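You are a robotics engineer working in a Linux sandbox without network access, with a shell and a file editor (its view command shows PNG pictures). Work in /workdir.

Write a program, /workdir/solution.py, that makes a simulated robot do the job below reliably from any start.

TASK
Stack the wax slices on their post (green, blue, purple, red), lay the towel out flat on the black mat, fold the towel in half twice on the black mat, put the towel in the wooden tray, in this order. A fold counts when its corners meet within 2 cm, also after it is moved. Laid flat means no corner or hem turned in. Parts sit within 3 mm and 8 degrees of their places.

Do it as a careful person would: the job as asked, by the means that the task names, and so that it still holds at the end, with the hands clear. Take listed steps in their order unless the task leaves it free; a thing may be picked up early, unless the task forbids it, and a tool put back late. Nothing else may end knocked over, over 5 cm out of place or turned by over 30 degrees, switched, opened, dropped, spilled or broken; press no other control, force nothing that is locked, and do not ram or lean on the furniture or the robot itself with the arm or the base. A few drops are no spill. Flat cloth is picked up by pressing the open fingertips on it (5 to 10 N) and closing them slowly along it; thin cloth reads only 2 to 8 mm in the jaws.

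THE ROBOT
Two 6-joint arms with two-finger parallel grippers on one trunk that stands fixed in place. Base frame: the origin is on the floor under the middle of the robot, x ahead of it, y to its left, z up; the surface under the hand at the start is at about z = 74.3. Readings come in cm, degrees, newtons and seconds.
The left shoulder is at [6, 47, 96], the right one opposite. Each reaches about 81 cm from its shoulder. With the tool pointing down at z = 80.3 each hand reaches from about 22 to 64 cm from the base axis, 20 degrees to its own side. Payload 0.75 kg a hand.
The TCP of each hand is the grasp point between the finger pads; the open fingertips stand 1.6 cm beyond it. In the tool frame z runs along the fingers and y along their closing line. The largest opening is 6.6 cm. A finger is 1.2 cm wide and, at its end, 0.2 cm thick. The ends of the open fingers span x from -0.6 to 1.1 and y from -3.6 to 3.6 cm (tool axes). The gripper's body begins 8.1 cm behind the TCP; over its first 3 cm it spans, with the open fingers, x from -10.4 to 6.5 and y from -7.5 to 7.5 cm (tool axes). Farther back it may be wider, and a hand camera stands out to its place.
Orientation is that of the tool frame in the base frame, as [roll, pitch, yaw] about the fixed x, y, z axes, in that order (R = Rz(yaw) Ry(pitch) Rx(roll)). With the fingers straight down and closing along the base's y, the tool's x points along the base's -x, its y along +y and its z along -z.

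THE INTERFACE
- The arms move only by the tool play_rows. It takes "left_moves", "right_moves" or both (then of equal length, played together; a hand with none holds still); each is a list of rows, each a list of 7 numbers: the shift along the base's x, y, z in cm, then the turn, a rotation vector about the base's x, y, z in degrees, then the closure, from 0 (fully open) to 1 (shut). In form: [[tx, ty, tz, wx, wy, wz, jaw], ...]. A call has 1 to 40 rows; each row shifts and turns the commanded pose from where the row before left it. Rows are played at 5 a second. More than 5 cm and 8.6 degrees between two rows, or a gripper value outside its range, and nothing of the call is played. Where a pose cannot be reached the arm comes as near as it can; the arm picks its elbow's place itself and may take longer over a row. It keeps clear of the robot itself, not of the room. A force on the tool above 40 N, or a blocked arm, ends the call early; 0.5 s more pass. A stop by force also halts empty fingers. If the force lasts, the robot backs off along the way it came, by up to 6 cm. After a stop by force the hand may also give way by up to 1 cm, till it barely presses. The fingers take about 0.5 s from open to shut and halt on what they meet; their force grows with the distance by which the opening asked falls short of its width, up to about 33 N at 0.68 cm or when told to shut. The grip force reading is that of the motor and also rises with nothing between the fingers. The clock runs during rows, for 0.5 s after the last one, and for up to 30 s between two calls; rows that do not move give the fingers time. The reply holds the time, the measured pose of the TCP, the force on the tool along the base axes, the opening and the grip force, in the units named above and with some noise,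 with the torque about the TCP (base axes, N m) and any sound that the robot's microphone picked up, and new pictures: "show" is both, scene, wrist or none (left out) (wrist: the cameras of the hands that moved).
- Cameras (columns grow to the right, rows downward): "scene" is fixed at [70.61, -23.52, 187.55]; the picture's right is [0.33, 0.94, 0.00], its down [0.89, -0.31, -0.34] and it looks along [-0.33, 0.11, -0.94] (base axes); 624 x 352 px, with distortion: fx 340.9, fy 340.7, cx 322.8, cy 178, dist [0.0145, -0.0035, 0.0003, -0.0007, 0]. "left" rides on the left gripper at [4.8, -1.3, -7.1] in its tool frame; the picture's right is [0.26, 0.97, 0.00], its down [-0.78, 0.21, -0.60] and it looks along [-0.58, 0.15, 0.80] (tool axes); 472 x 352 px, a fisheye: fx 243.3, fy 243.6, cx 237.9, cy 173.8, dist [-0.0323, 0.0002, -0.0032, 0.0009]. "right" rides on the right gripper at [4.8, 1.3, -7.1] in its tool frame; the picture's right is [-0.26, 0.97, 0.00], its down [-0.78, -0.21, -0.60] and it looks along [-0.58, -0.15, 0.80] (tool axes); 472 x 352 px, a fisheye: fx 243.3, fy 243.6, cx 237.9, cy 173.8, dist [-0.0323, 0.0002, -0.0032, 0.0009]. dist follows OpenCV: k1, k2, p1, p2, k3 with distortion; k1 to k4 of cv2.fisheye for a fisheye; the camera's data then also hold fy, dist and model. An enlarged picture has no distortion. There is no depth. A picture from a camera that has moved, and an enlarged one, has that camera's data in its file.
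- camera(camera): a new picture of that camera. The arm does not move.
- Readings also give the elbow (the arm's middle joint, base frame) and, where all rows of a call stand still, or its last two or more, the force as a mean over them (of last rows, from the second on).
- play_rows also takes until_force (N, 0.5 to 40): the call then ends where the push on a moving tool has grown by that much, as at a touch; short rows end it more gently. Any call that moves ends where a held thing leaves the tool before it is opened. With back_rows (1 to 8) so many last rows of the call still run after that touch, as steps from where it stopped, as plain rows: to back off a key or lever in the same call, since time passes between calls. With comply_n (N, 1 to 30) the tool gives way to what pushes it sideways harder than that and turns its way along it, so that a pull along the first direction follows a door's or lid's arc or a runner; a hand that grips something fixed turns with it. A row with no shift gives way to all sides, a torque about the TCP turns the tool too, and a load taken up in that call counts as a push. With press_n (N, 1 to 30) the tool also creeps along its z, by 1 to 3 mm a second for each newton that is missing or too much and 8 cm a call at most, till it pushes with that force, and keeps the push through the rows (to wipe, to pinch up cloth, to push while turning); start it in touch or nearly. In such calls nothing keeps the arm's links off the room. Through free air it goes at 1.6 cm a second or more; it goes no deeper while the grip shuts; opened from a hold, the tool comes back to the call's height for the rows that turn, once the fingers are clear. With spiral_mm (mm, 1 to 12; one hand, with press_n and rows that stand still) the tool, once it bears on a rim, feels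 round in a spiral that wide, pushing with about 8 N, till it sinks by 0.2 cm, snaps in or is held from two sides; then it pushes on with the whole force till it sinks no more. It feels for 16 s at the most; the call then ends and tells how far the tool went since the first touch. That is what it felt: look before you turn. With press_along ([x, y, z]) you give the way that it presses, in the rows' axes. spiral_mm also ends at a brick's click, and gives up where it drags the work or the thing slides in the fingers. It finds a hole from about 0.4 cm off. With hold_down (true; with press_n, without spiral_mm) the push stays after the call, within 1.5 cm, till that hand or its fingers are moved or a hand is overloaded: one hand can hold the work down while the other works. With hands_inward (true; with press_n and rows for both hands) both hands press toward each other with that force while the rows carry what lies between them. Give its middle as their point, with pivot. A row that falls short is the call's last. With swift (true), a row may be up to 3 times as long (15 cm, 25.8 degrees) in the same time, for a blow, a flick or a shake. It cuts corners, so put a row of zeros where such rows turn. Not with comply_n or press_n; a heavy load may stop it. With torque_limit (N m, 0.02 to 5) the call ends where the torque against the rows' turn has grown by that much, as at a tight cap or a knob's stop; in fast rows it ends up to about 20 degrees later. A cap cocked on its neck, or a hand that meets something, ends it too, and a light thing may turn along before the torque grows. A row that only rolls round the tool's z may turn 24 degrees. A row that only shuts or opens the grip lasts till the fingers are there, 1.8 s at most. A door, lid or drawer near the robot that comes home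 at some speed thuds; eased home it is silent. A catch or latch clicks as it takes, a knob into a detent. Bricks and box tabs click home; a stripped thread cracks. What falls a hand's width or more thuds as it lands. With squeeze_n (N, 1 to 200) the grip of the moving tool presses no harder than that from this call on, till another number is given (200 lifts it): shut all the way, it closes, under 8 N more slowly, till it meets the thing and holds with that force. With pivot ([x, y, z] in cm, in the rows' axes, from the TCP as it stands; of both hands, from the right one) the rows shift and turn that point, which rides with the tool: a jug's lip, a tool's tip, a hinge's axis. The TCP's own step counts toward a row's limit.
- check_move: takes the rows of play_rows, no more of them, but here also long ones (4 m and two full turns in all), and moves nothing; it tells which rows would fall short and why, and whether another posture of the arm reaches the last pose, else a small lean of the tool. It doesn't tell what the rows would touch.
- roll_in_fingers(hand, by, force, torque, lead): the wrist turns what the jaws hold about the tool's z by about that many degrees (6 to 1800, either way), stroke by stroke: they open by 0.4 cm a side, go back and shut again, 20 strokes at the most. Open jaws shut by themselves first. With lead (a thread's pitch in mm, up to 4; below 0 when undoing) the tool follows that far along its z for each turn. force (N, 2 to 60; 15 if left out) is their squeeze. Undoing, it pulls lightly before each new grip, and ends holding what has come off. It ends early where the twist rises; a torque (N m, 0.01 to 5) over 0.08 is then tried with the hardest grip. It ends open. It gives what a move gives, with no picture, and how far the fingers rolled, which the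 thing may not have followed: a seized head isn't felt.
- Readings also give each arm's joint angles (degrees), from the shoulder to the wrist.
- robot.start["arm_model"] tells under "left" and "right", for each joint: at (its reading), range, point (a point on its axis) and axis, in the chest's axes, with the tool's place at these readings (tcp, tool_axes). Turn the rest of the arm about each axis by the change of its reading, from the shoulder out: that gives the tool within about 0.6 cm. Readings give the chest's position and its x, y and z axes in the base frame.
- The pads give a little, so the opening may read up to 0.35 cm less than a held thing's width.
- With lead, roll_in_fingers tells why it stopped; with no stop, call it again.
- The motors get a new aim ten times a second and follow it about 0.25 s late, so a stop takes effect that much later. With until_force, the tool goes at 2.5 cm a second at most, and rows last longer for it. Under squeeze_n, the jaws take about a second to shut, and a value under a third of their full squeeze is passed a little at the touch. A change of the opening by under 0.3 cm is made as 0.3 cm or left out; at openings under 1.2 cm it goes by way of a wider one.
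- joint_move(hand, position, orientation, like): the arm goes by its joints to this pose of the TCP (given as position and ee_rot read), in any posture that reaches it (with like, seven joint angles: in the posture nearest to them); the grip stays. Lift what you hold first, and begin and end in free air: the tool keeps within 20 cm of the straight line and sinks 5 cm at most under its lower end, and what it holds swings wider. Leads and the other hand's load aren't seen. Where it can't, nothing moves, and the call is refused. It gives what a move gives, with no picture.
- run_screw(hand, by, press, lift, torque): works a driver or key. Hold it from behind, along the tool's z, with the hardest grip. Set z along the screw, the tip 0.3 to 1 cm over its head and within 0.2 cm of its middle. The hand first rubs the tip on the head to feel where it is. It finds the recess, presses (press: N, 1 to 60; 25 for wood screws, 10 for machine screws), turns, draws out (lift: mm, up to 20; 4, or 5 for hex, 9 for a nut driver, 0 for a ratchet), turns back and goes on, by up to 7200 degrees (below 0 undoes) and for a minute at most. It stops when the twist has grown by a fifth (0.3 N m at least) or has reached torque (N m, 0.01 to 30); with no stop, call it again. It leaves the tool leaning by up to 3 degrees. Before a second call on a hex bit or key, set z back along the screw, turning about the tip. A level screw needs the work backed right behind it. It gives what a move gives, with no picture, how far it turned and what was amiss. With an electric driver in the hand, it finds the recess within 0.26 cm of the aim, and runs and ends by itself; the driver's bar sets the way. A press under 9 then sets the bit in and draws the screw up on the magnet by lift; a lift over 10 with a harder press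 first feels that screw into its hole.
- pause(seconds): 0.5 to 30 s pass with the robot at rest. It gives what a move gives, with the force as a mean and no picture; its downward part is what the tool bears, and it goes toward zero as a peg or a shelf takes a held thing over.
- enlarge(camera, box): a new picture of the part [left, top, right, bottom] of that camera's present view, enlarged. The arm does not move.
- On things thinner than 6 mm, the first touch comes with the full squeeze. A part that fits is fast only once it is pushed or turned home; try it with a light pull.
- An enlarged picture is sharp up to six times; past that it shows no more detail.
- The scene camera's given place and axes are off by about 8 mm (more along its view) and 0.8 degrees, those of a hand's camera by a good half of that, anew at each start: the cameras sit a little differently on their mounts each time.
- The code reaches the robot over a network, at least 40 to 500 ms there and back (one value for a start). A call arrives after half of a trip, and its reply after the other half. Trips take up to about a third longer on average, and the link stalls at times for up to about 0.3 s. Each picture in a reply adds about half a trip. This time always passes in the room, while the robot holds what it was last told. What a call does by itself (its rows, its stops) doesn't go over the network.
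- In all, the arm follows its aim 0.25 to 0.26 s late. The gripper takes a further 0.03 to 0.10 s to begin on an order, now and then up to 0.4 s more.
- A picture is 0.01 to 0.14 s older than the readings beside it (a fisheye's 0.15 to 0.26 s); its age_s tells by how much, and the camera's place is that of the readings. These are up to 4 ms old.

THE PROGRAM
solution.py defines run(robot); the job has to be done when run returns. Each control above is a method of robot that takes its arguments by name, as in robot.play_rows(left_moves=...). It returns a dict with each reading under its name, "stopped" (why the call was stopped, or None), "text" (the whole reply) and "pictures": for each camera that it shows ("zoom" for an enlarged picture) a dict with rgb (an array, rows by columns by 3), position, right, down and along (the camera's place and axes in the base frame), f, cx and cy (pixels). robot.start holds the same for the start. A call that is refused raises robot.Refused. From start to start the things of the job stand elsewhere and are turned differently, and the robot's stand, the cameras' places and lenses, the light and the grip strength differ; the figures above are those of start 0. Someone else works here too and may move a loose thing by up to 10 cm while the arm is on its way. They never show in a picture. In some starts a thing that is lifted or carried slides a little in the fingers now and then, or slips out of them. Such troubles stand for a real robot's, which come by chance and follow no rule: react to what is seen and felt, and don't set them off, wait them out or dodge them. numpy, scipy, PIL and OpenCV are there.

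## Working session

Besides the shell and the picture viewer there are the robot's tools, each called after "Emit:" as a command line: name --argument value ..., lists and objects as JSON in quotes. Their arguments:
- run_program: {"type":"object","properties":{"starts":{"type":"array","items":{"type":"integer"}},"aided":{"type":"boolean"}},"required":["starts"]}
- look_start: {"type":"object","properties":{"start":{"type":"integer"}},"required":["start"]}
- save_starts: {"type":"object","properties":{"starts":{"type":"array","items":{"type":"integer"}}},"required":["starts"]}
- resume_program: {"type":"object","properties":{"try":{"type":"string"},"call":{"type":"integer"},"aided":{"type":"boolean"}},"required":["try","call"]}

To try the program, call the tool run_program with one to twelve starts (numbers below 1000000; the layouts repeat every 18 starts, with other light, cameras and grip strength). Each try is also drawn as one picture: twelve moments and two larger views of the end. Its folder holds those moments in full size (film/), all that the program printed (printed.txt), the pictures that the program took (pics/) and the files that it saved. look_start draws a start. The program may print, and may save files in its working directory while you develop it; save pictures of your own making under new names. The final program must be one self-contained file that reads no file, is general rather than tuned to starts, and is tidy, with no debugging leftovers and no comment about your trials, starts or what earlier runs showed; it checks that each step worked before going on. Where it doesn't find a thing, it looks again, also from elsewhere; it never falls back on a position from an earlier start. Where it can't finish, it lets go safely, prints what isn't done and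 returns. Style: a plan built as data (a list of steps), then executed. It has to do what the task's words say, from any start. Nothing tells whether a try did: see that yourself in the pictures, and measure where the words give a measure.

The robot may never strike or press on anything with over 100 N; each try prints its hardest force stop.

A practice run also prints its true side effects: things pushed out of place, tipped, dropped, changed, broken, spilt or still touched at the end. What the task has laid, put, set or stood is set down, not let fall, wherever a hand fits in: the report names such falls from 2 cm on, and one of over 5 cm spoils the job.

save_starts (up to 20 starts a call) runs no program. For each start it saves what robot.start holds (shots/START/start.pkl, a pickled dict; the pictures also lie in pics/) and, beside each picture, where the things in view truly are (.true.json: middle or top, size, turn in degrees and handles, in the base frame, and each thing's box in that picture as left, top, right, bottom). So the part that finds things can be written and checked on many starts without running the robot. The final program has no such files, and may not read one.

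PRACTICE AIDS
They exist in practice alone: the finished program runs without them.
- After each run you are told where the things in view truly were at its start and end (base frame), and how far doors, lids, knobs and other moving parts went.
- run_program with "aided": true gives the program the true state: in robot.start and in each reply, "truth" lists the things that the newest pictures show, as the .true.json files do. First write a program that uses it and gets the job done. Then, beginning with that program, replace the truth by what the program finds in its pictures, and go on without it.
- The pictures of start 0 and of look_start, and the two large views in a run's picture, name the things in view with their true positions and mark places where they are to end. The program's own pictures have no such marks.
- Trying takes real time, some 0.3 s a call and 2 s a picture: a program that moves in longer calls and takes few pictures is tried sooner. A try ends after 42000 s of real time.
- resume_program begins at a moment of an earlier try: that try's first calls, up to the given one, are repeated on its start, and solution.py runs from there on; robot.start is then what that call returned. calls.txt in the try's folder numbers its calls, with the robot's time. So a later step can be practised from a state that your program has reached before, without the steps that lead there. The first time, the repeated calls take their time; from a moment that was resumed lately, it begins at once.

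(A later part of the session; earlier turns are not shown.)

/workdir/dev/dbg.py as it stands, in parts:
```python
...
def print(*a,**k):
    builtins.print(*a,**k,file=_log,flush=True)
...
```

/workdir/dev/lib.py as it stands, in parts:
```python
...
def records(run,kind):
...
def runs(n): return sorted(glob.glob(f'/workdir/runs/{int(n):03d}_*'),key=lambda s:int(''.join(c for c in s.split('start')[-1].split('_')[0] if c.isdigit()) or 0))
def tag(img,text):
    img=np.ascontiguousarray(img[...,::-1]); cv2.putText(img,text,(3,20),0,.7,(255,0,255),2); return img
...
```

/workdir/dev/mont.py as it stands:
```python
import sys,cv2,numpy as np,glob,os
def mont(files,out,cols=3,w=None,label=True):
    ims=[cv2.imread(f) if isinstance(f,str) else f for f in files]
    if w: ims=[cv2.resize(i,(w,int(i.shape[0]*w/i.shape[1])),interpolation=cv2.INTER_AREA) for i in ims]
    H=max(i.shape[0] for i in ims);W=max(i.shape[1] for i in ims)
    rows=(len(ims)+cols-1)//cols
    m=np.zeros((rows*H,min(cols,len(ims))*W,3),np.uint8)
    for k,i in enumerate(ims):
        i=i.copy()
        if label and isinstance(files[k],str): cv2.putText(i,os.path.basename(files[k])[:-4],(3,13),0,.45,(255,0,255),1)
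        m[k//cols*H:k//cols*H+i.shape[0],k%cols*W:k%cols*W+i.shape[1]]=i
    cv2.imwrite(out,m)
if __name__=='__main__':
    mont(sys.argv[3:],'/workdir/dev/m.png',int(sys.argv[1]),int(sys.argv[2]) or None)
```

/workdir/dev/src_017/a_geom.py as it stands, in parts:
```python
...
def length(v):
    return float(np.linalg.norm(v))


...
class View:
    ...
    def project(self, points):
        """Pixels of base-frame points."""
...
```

View /workdir/dev/m.png

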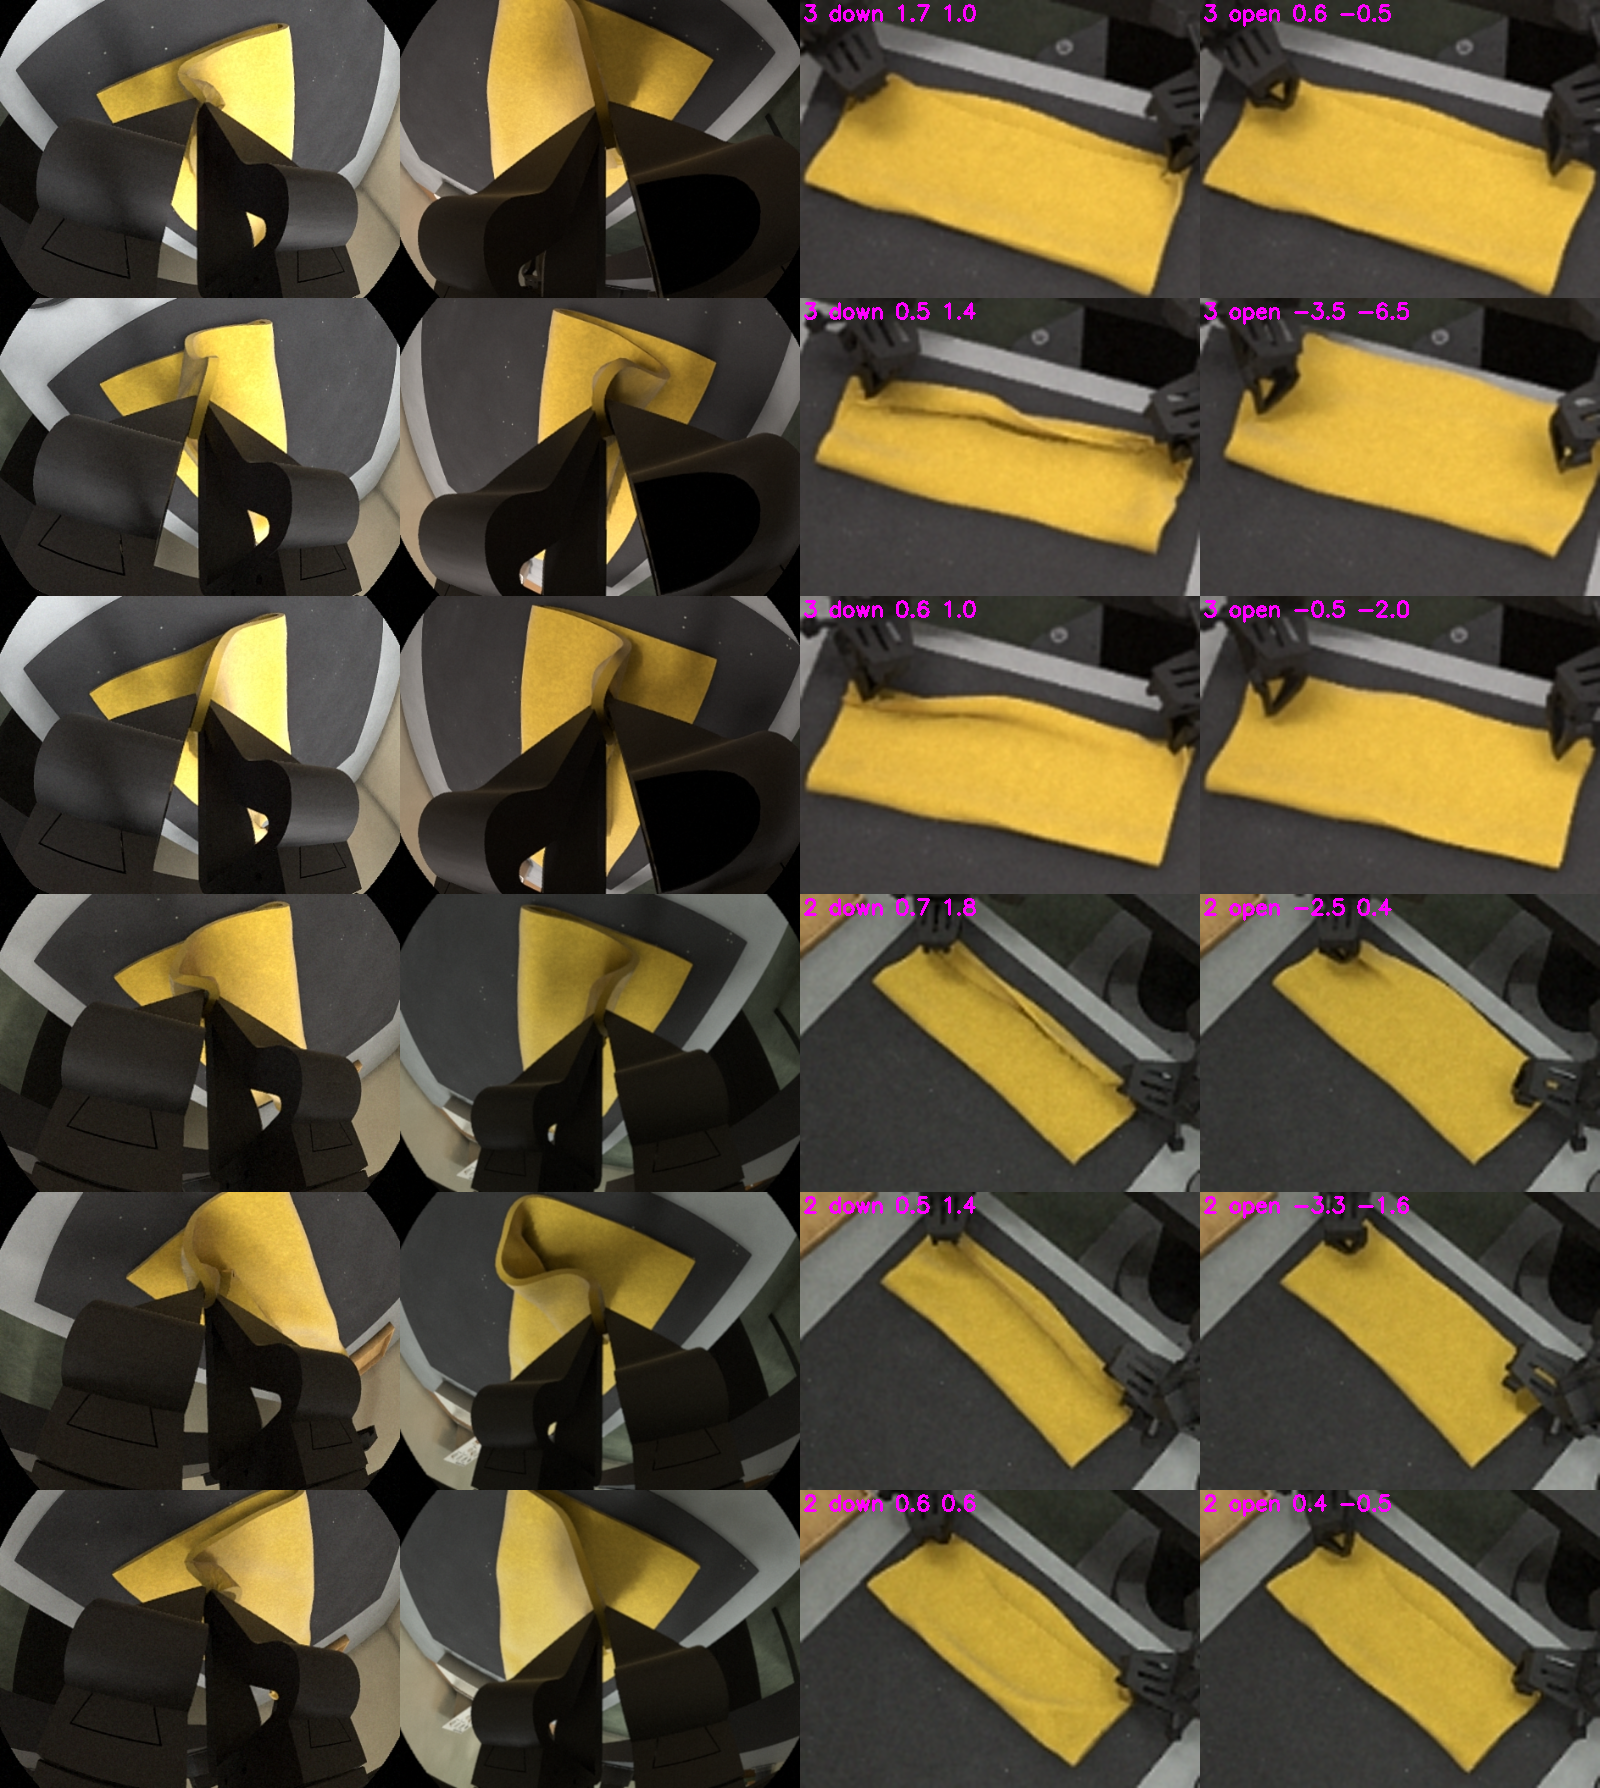

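```bash
cd /workdir/dev; for v in 014 015 016; do echo "== $v"; sed -n '/^def first_fold/,/return True/p' src_$v/f_towel.py | grep -v print | tail -n +6; done; cat e14.py | head -90
```

```text
== 014
        return False
    span = hand_span(rig)

    def goals(places):
        left, right = (place + 0.9 * mirrored(pinch.hold - pinch.spot, pinch.inward, target.inward)
                       for place, (pinch, target) in zip(places, targets.items()))
        right = left + unit(right - left) * min(length(right - left) - 1.0, span - 0.3)
        poses = {}
        for place, (pinch, target) in zip((left, right), targets.items()):
            inward = mirrored(pinch.along, pinch.inward, target.inward)
            facing = bearing(inward) + bearing(pinch.along) - pinch.pose.facing
            poses[pinch.arm] = release_pose(rig, pinch.arm, at_height(place, MAT_TOP + 1.6), facing, inward)
        return poses

    places = [target.place + [0.6, 0] for target in targets.values()]
    rig.follow({arm: [Leg(arm, arm.aim, goal).at(part).but(shift=height * UP)
                      for part, height in ((0.2, 4), (0.5, 8), (0.75, 5.5), (0.88, 2.5), (0.88, 2.5))]
                for arm, goal in goals(places).items()}, step=2)
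    for i, (pinch, target) in enumerate(targets.items()):
        below = towel_in(rig.look(pinch.arm), target.place - 8, target.place + 8, CLOTH_TOP, 0.08, 2.2)
        seen = below and below.corner_like(target.place, target.inward, 2.0)
        if seen is not None:
            places[i] = seen
    set_down(rig, goals(places))
    return True
== 015
    if not all(pinch.pose for pinch in targets) or not pick(rig, *targets):
        return False

    def goals(places):
        poses = {}
        for place, lead, (pinch, target) in zip(places, FIRST_FOLD_LEADS, targets.items()):
            place = place + lead + 0.9 * mirrored(pinch.hold - pinch.spot, pinch.inward, target.inward)
            inward = mirrored(pinch.along, pinch.inward, target.inward)
            facing = bearing(inward) + bearing(pinch.along) - pinch.pose.facing
            poses[pinch.arm] = release_pose(rig, pinch.arm, at_height(place, MAT_TOP + 1.6), facing, inward)
        return poses

    places = [target.place + [0.6, 0] for target in targets.values()]
    rig.follow({arm: [Leg(arm, arm.aim, goal).at(part).but(shift=height * UP)
                      for part, height in ((0.2, 4), (0.5, 8), (0.75, 5.5), (0.88, 2.5), (0.88, 2.5))]
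                for arm, goal in goals(places).items()}, step=2)
    for i, (pinch, target) in enumerate(targets.items()):
        below = towel_in(rig.look(pinch.arm), target.place - 8, target.place + 8, CLOTH_TOP, 0.08, 2.2)
        seen = below and below.corner_like(target.place, target.inward, 2.0)
        if seen is not None:
            places[i] = seen
    set_down(rig, goals(places))
    return True
== 016
    if not all(pinch.pose for pinch in targets) or not pick(rig, *targets):
        return False

    def goals(places):
        poses = {}
        for place, lead, (pinch, target) in zip(places, FIRST_FOLD_LEADS, targets.items()):
            place = place + lead + 0.9 * mirrored(pinch.hold - pinch.spot, pinch.inward, target.inward)
            inward = mirrored(pinch.along, pinch.inward, target.inward)
            facing = bearing(inward) + bearing(pinch.along) - pinch.pose.facing
            poses[pinch.arm] = release_pose(rig, pinch.arm, at_height(place, MAT_TOP + 1.6), facing, inward)
        return poses

    places = [target.place + [0.6, 0] for target in targets.values()]
    rig.follow({arm: [Leg(arm, arm.aim, goal).at(part).but(shift=height * UP)
                      for part, height in ((0.2, 4), (0.5, 8), (0.75, 5.5), (0.88, 2.5), (0.88, 2.5))]
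                for arm, goal in goals(places).items()}, step=2)
    for i, (pinch, target) in enumerate(targets.items()):
        below = towel_in(rig.look(pinch.arm), target.place - 8, target.place + 8, CLOTH_TOP, 0.08, 2.2)
        seen = below and below.corner_like(target.place, target.inward, 2.0)
        if seen is not None:
            places[i] = seen
    set_down(rig, goals(places))
    return True
# drag tilt variants + corner views, three cycles; use after e12.py
import sys,random
INSPECT=False
VAR=dict(n=-1)
def peering(rig,arm,point,inward,swing,lean):
    sight=unit(-FINGERTIPS-arm.camera_place)
    def at(d,lean):
        axes=tool_axes(0,lean); axes=turn(UP*(bearing(inward)+swing-bearing(axes@sight)))@axes
        return Pose(point-axes@(arm.camera_place+d*sight),axes,FULL_OPENING)
    return rig.easiest(arm,(at(d,lean+more) for more in (0,6,12,18) for d in (23,27,31)))
def peer(rig,spots):
    for i,(swing,lean) in enumerate(((-9,-4),(9,-4),(9,12),(-9,12))):
        P={a:peering(rig,a,at_height(t.place+t.inward,75.3),t.inward,swing,lean) for a,t in spots.items()}
        rig.follow({a:[p.but(shift=6*UP)]*(i==0)+[p]*3 for a,p in P.items()},step=4.5)
        for a,t in spots.items(): rig.look(a,at=box_round(at_height(t.place+t.inward,74.6),3,1.5))
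def choose(rig):
    global DRAG_TILT
    VAR['n']+=1; k=VAR.setdefault('k',int(abs(rig.lenses['scene'].position[0])*100))+VAR['n']
    DRAG_TILT=(0,-25)[k%2]
    print('VARIANT wide still 1.8',DRAG_TILT); return True
def zoomed(step):
    def check(rig):
        ok=step.check(rig)
        if ok and 'flat' not in step.name:
            if 'once' in step.name: c=own_corners(rig.towel); peer(rig,{rig.left:c[2],rig.right:c[3]})
            else:
                box=rig.towel.box; yaw=wrap(box.yaw,90); t=copy.copy(max(rig.towel.corners,key=lambda t:t.place@heading(135+yaw))); t.inward=heading(yaw-45)
                peer(rig,{(rig.left if t.place[1]>-2 else rig.right):t})
            park(rig)
        return ok
    return step._replace(check=check)
PLAN=PLAN[:2]+([Step('choose',choose,lambda rig:True,let_go,1)]+[zoomed(s) for s in PLAN[-4:]])*3
_attempt=attempt
def attempt(rig,*a):
    return time.time()-_t0<5500 and _attempt(rig,*a)
```

```bash
cd /workdir/runs; for s in 4 10; do echo "=== $s"; grep -v '^  #' 018_start$s/log.txt | awk '/^CHECK fold/{n=NR} {a[NR]=$0} END{for(i=n+4;i<=n+48;i++) print a[i]}' | sed 's/np.True_/T/g; s/np.False_/F/g; s/False/F/g; s/True/T/g' | cut -c1-170; done
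```

```text
=== 4
STEP lay the towel out flat
FLAT? [37.16 15.76] 89 527 [(35.8, -20.0, T), (49.9, -20.8, T), (49.7, 15.7, T), (35.7, 16.5, T)]
CORRECT left [51.25 14.44] [51.19 14.73]
HOLD 0 left [ 0.01 -2.93] [ 0.06 -1.  ] 0.25
PULL 31.28699172776104 40.577558762942566
TAUT 40.577558762942566
FLAT? [42.83 22.53] -88 528 [(40.4, -9.4, T), (62.7, -25.4, F), (62.2, 17.4, F), (42.2, 0.2, T)]
CORRECT left [62.16 17.43] [62.28 16.57]
CORRECT right [40.4  -9.41] [40.26 -9.07]
HOLD 0 left [-0.51 -2.8 ] [-0.05 -1.  ] 0.53
HOLD 0 right [2.83 0.31] [0.99 0.14] 0.25
PULL 29.172962883500556 33.10049725825066
TAUT 33.10049725825066
FLAT? [37.04 27.86] -88 928 [(36.8, -19.3, T), (64.4, -18.5, T), (60.4, 14.6, F), (36.8, 17.2, T)]
CORRECT left [36.78 17.18] [36.9  16.94]
CORRECT right [ 36.8  -19.28] [ 36.34 -18.85]
HOLD 0 left [ 1.78 -2.14] [ 0.73 -0.69] 0.25
HOLD 0 right [1.78 2.06] [0.66 0.75] 0.22
PULL 30.95766581288898 33.93163426175128
TAUT 33.93163426175128
FLAT? [37.57 28.57] 90 926 [(35.4, -20.1, T), (62.9, -17.9, T), (62.4, 16.9, F), (39.5, 13.5, F)]
CORRECT left [62.42 16.91] [62.9 16.9]
CORRECT right [ 62.92 -17.93] [ 62.89 -17.96]
HOLD 0 left [-1.42 -2.43] [-0.53 -0.85] 0.22
HOLD 0 right [-2.46  1.95] [-0.8  0.6] 0.28
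PULL 30.481364843216653 33.86878704624833
TAUT 33.86878704624833
FLAT? [36.05 28.15] -89 916 [(36.7, -21.9, T), (64.0, -22.9, T), (63.4, 12.2, T), (39.7, 11.6, F), (37.9, 10.3, F)]
CORRECT left [63.38 12.18] [63.31 11.31]
CORRECT right [ 63.97 -22.93] [ 64.01 -23.  ]
HOLD 0 left [-1.89 -2.02] [-0.74 -0.68] 0.22
HOLD 0 right [-2.19  1.83] [-0.72  0.69] 0.31
PULL 29.918026404085833 33.88569620228558
TAUT 33.88569620228558
FLAT? [35.4  28.95] -90 927 [(35.4, -20.6, T), (63.2, -20.7, T), (63.2, 13.5, T), (38.9, 13.1, F), (37.5, 11.9, F)]
CORRECT left [46.57  9.29] [46.66  9.03]
HOLD 0 left [-0.08 -2.8 ] [-0.07 -1.  ] 0.25
PULL 26.430735881958555 38.74185705030845
TAUT 38.74185705030845
FLAT? [40.99 20.46] 90 531 [(48.6, -13.5, F), (53.7, -25.1, T), (58.6, -26.0, F), (65.1, 14.9, F), (44.8, 0.3, F)]
CORRECT left [65.13 14.89] [65.6  14.15]
CORRECT right [ 53.69 -25.1 ] [ 53.05 -25.57]
HOLD 0 left [-1.28 -2.5 ] [-0.52 -0.85] 0.25
HOLD 0 right [1.99 1.76] [0.87 0.5 ] 0.25
PULL 36.43921537280995 40.832470037332165
=== 10
STEP lay the towel out flat
FLAT? [18.86 15.08] -88 262 [(27.7, -8.9, T), (41.9, -8.8, T), (41.8, 8.3, T), (28.6, 9.2, F), (26.9, 5.9, F)]
CORRECT left [42.32  3.03] [42.41  1.84]
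HOLD 0 left [-0.4  -2.89] [-0.1 -1. ] 0.27
PULL 25.2398874728658 38.20189498281257
TAUT 38.20189498281257
FLAT? [27.85 23.63] -47 391 [(42.3, -14.7, F), (58.1, -28.8, T), (65.7, -17.7, T), (54.1, 5.8, F), (40.1, -7.9, T)]
CORRECT left [48.55  0.19] [48.6  -0.94]
HOLD 0 left [-0.28 -3.26] [-0.12 -0.99] 0.0
CORRECT left [48.6  -0.94] [49.4  -1.02]
HOLD 1 left [-0.02 -3.9 ] [-0.12 -0.99] 0.31
PULL 22.63557113071432 34.25312529856105
TAUT 34.25312529856105
FLAT? [37.7  27.23] 41 636 [(45.5, -35.5, T), (57.6, -26.4, F), (56.7, 8.3, F), (31.5, -12.8, T)]
CORRECT left [ 31.54 -12.79] [ 32.11 -11.81]
CORRECT right [ 45.47 -35.54] [ 45.47 -35.85]
HOLD 0 left [ 3.04 -0.63] [ 1.   -0.05] 0.0
HOLD 0 right [1.19 2.43] [0.82 0.58] 0.23
CORRECT left [ 32.11 -11.81] [ 32.46 -11.85]
HOLD 1 left [ 3.71 -0.58] [ 0.97 -0.22] 0.0
CORRECT left [ 32.46 -11.85] [ 32.79 -12.19]
HOLD 2 left [ 5.07 -0.77] [ 1.   -0.05] 0.31
PULL 22.867355935820513 26.0263120746056
TAUT 26.0263120746056
CORRECT right [ 33.24 -22.99] [ 33.78 -23.14]
HOLD 0 right [1.35 2.43] [0.55 0.84] 0.23
PULL 36.72817040533737 41.430417358008384
TAUT 41.430417358008384
FLAT? [34.6  25.94] -51 420 [(56.6, -29.1, F), (52.0, 11.0, F), (31.5, -4.6, T)]
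CORRECT left [31.52 -4.55] [32.18 -4.  ]
CORRECT right [ 56.64 -29.05] [ 57.06 -29.02]
HOLD 0 left [ 2.83 -0.28] [ 1.   -0.04] 0.0
HOLD 0 right [-2.    2.16] [-0.74  0.67] 0.25
CORRECT left [32.18 -4.  ] [31.84 -4.03]
HOLD 1 left [ 3.38 -0.24] [ 1.   -0.04] 0.0
CORRECT left [31.84 -4.03] [32.08 -4.11]
HOLD 2 left [ 4.48 -0.35] [ 1.   -0.04] 0.14
PULL 29.222230265627545 32.44188546559973
TAUT 32.44188546559973
CORRECT left [40.07 15.68] [40.08 14.67]
HOLD 0 left [ 0.11 -2.99] [ 0.06 -1.  ] 0.32
PULL 36.40684246766717 41.161816905854685
TAUT 41.161816905854685
FLAT? [39.15 21.3 ] -90 398 [(36.4, -16.8, T), (56.8, -29.8, F), (57.1, 8.5, F), (39.8, -2.1, F), (36.7, -6.7, F)]
CORRECT left [45.61 -0.7 ] [45.99 -1.59]
```

```bash
cd /workdir/dev; cat > t_lf.py <<'E'
from lib import *
ims=[]
for s in sys.argv[2:]:
    R=[r for r in records(f'/workdir/runs/{int(sys.argv[1]):03d}_start{s}','view') if r['by'][0]=='look_at_mat']
    k=max(i for i,r in enumerate(R) if r['by'][1]=='is_folded')
    for r in R[k+2:k+26]:
        ims.append(tag(cv2.resize(r['view'].rgb,(260,230),interpolation=cv2.INTER_AREA),f"{s} {r['n']} {r['by'][1][-4:]}"))
mont(ims,'m.png',6)
E
python3 t_lf.py 18 4 10
```

```text
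(no output)
```

View /workdir/dev/m.png

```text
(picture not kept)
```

```bash
cd /workdir/dev; cat > t_k.py <<'E'
from lib import *
R=records('/workdir/runs/018_start4','view')
r=[r for r in R if r['n']==71][0]; c=np.array(r['truth']['towel']['own_corners']); k=np.argmin(np.linalg.norm(c[:,:2]-[60.4,14.6],axis=1)); print(k,c)
ims=[]
for r in R:
    if r['n']<67 or 'towel' not in r['truth']: continue
    p=np.array(r['truth']['towel']['own_corners'][k]); v=r['view']; px=v.project(p); d=length(p-v.position); sc=v.focal[0]/d
    if sc>6.5 and 30<px[0]<440 and 30<px[1]<230:
        h=5*sc; M=np.array([[150/h,0,150-px[0]*150/h],[0,150/h,150-px[1]*150/h]]); im=cv2.warpAffine(v.rgb,M,(300,300),flags=cv2.INTER_CUBIC); cv2.circle(im,(150,150),3,(255,0,0),-1)
        ims.append(tag(im,f"{r['n']} {r['by'][0][:7]} z{p[2]}"))
print(len(ims)); mont(ims[:15],'m.png',5)
E
python3 t_k.py; grep -v '^  #' ../runs/018_start4/log.txt | grep 'FLAT?' | tail -32 | awk '{print $0}' | sed 's/np.True_/T/g; s/np.False_/F/g; s/False/F/g; s/True/T/g' | python3 -c "
import sys,re
print(' | '.join(re.search(r'\] (-?\d+) (\d+)',l)[2]+' '+str(l.count('T)')) for l in sys.stdin))"
```

```text
1 [[ 36.6  17.   74.6]
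 [ 58.7  13.7  77.8]
 [ 63.6 -18.9  74.6]
 [ 36.  -19.   74.8]]
14
509 2 | 368 1 | 370 2 | 384 3 | 439 3 | 945 4 | 974 4 | 974 4 | 527 4 | 527 4 | 528 2 | 928 3 | 926 2 | 916 3 | 927 3 | 531 1 | 439 2 | 484 1 | 484 1 | 473 2 | 643 4 | 645 6 | 486 3 | 899 3 | 940 3 | 939 4 | 914 3 | 489 4 | 947 3 | 943 3 | 907 3 | 937 3
```

View /workdir/dev/m.png

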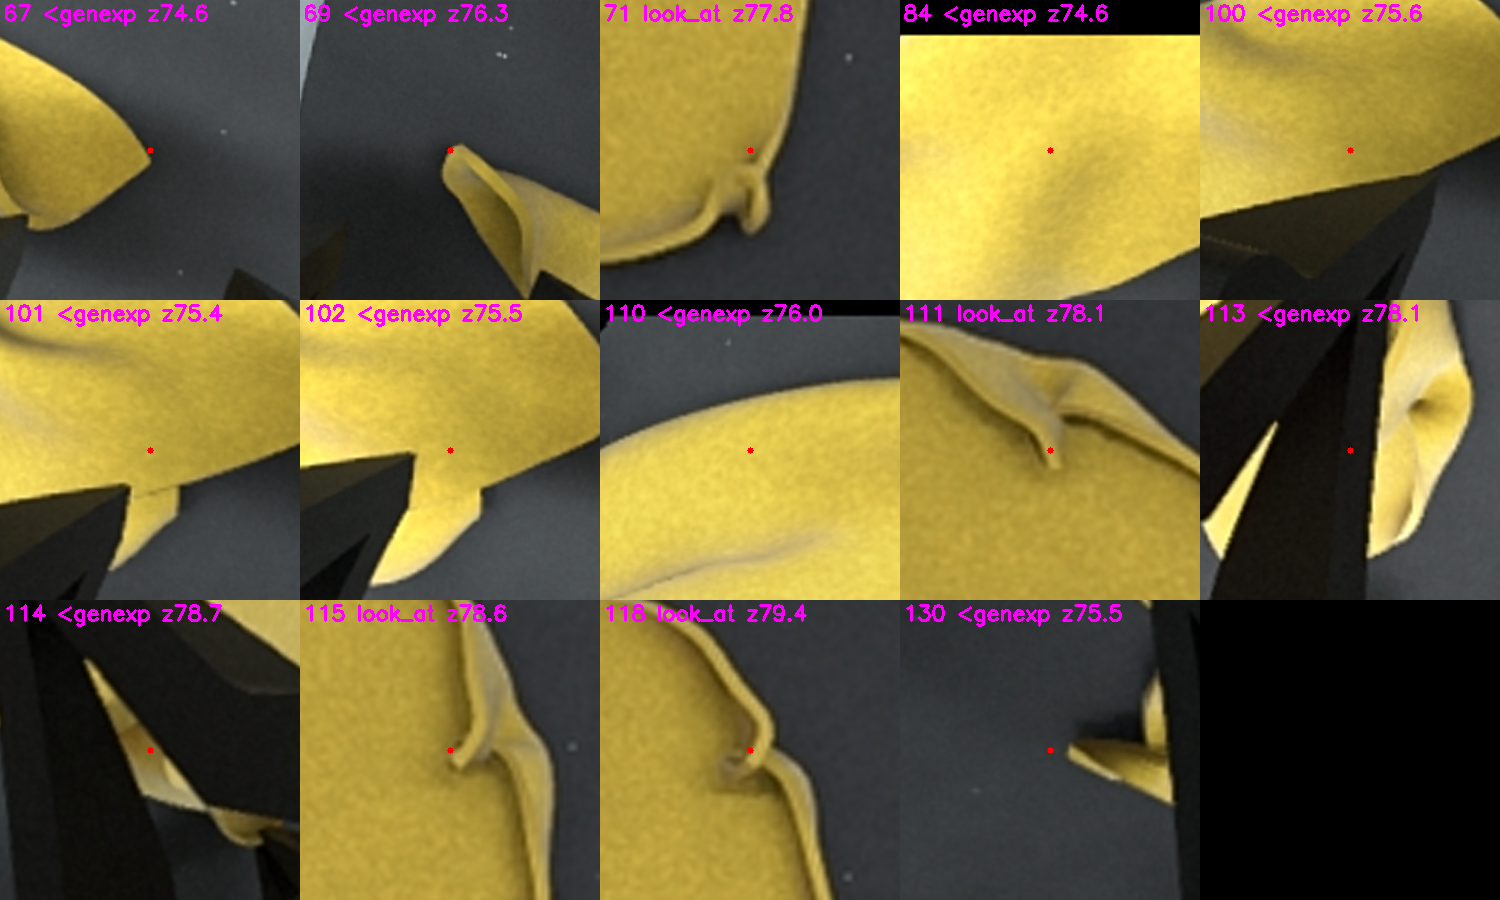

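```bash
cd /workdir/dev; cat > t_t.py <<'E'
from lib import *
import re,collections
T=collections.defaultdict(list)
for r in runs(sys.argv[1]):
    rt=0; prev='start'; seq=[]
    for l in open(r+'/log.txt'):
        m=re.search(r'rt=(\d+)',l)
        if m: rt=int(m[1])
        if l.startswith('STEP'): t0=rt; name=l[5:].strip(); seq=[]
        if l.startswith('TAUT'): seq.append('T%.0f'%float(l.split()[1]))
        if l.startswith('HOLD') and float(l.split()[-1])<0.07: seq.append('miss'+l.split()[2][0])
        if l.startswith('CORRECT') and 'None' in l: seq.append('none')
        if l.startswith('FLAT?'): seq.append('(%s/%d)'%(re.search(r'\] (-?\d+) (\d+)',l)[2],l.count('True')))
        if l.startswith('DID'):
            T[name].append(rt-t0); t0=rt
            if 'flat' in name: print(r.split('start')[-1],T[name][-1],' '.join(seq)[:200])
        if l.startswith('CHECK'): T['check '+l[6:].strip()].append(rt-t0); t0=rt
for k,v in T.items(): print(k,len(v),round(np.mean(v)),np.median(v))
E
python3 t_t.py 18
```

```text
0 415 T41 (497/2) T35 (996/4)
0 844 (258/4) (258/4) T39 (607/3) T35 (951/4) T35 (990/4)
0 622 (483/4) T41 (526/2) T34 (992/4)
0 1006 (257/4) T41 (540/3) missr T36 (782/4) T32 (971/4)
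0 1278 (500/4) T41 (423/2) T33 (937/4) T34 (951/3) T35 (939/4) T34 (993/4)
1 479 T41 (510/2) T34 (963/3) T34 (990/4)
1 1078 (263/3) T30 (667/2) T26 T42 (546/3) T33 (932/4) T34 (984/4)
1 779 (531/4) T40 (522/3) T33 (890/3) T34 (993/4)
1 1356 (502/4) T41 (492/3) T34 (496/1) missl missl missl T41 (515/2) T34 (987/4)
1 1997 (258/3) none T28 T25 T40 (338/2) T30 (496/3) T41 (450/2) T33 (881/3) T34 (989/4)
2 503 (44/1) T41 (488/2) T33 (990/4)
2 551 (508/4) T41 (455/5) T35 (991/4)
2 826 (503/3) (503/4) T41 (507/3) T34 (940/4) T35 (996/4)
2 725 (495/3) T40 (518/3) T36 (947/4) T33 (991/4)
2 1227 (252/4) T21 T41 (479/3) T31 (911/3) T34 (989/4)
2 840 T41 (476/2) T36 (956/4) T34 (995/4)
3 351 none T41 (417/3) T33 (986/4)
3 442 (483/4) T41 (410/3) T34 (984/4)
3 640 T42 (465/3) T35 (981/4)
3 542 (498/4) T40 (513/3) T33 (991/4)
3 466 (540/4) T41 (565/2) T34 (974/4)
3 1473 (487/4) T41 (459/3) T34 (537/2) missl T33 T41 (518/3) T34 (981/4)
3 882 (494/4) T42 (523/3) T34 (546/2) missl T30 (974/4)
4 1521 missr T40 (509/2) T35 (368/1) (370/2) T40 (384/3) T40 (439/3) T34 (945/4) T34 (974/4)
4 2665 (527/4) T41 (528/2) T33 (928/3) T34 (926/2) T34 (916/3) T34 (927/3) T39 (531/1) T41 (439/2) T34 (484/1) none (484/1) (473/2) missl missl T39 (643/4)
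4 2723 (645/6) T41 (486/3) missl T36 (899/3) T33 (940/3) T32 (939/4) none T35 (914/3) T30 (489/4) T33 (947/3) T33 (943/3) none missl T36 (907/3) T33 (937/3)
5 454 T41 (428/0) none T33 (982/4)
5 1264 (474/4) (475/4) T39 (525/3) T41 (450/2) T31 (784/3) T34 (986/4)
5 891 T34 (553/2) T31 (881/3) T34 (964/4)
5 1099 (528/4) T41 (514/3) T34 (815/3) T33 (968/4)
5 887 (529/4) T40 (500/3) T34 (575/3) none T33 (986/4)
6 778 T42 (393/2) T40 (484/2) T32 (957/4) T35 (1012/4)
6 758 T41 (509/2) T33 (998/3) T34 (1011/4)
6 2148 (265/4) (262/4) T41 (527/2) T34 (741/2) T26 T42 (429/1) T33 (838/2) T26 T41 (601/2) T34 (963/4)
6 950 (273/3) (274/3) T41 (512/3) T33 (960/3) T34 (1011/4)
7 372 T41 (521/2) T32 (963/4)
7 1096 T41 (513/2) T33 (894/3) T35 (945/4) T34 (995/4)
7 716 (479/4) T42 (519/3) T35 (925/4) T34 (986/4)
7 1466 (256/3) (259/4) T41 (502/4) T33 (543/3) none (543/3) T40 (527/2) T34 (974/4)
7 632 (268/3) T37 (473/4) T35 (985/4)
8 439 missr T41 (530/2) T35 (977/4)
8 993 (262/4) none (169/3) T21 T40 (480/2) T34 (960/4)
8 684 (257/4) (258/3) (257/4) T40 (521/4) T33 (970/4)
8 726 T38 (498/2) T33 (988/4)
8 1499 none T26 T40 (552/2) none T39 (645/2) T37 T41 (505/2) T34 (988/4)
9 362 T40 (562/3) T34 (991/4)
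9 1477 (261/4) (261/4) T41 (492/2) T32 (638/2) missl T27 T42 (402/3) T34 (920/4) T34 (964/4)
9 932 (513/3) T41 (531/2) missr T35 (901/4) T34 (974/3) T34 (989/4)
9 764 (368/4) T41 (450/3) T34 (975/4)
9 1374 T37 (338/2) T38 (477/1) T29 (797/3) none T32 (984/4)
10 1685 missr missr T40 (397/2) T33 (596/2) missl missl T25 T42 (512/3) missr T33 (919/3) missl T35 (965/4)
10 1432 (496/4) (495/4) T38 (486/4) none (486/4) (485/4) (486/4) (484/4) (484/4) T35 (526/5) T34 (991/4)
10 1071 (493/4) T41 (479/2) T32 (935/3) T33 (961/4)
10 3570 (262/3) T38 (391/3) missl T34 (636/2) missl missl T26 T41 (420/1) missl missl T32 T41 (398/1) T37 (709/4) missl missl T26 T39 (584/2) missl missl T33 (718/3) missl
11 618 none T40 (521/5) T34 (860/4) T34 (974/4)
11 782 (262/3) T33 (440/1) T32 (946/4) T34 (983/4)
11 976 (500/3) missl T41 (536/3) missl missl T33 (557/3) T30 (989/4)
11 808 (508/4) T42 (497/2) none T30 (869/3) T32 (994/4)
11 1062 (268/3) T20 T41 (508/2) T30 (948/3) T33 (981/4)
find the black mat 12 39 37.5
check find the black mat True 12 0 0.0
find the tray, the post and the towel 12 4 4.5
check find the tray, the post and the towel True 12 0 0.0
lay the towel out flat 59 1034 882.0
check lay the towel out flat True 57 0 0.0
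fold the towel once 49 127 129.0
check fold the towel once True 29 60 59.0
fold the towel again 29 237 267.0
check fold the towel again False 15 46 44.0
check fold the towel once False 38 37 51.0
check lay the towel out flat False 38 1 2.0
check fold the towel again True 9 47 49.0
put the towel in the tray 8 227 232.5
check put the towel in the tray True 8 52 54.0
```

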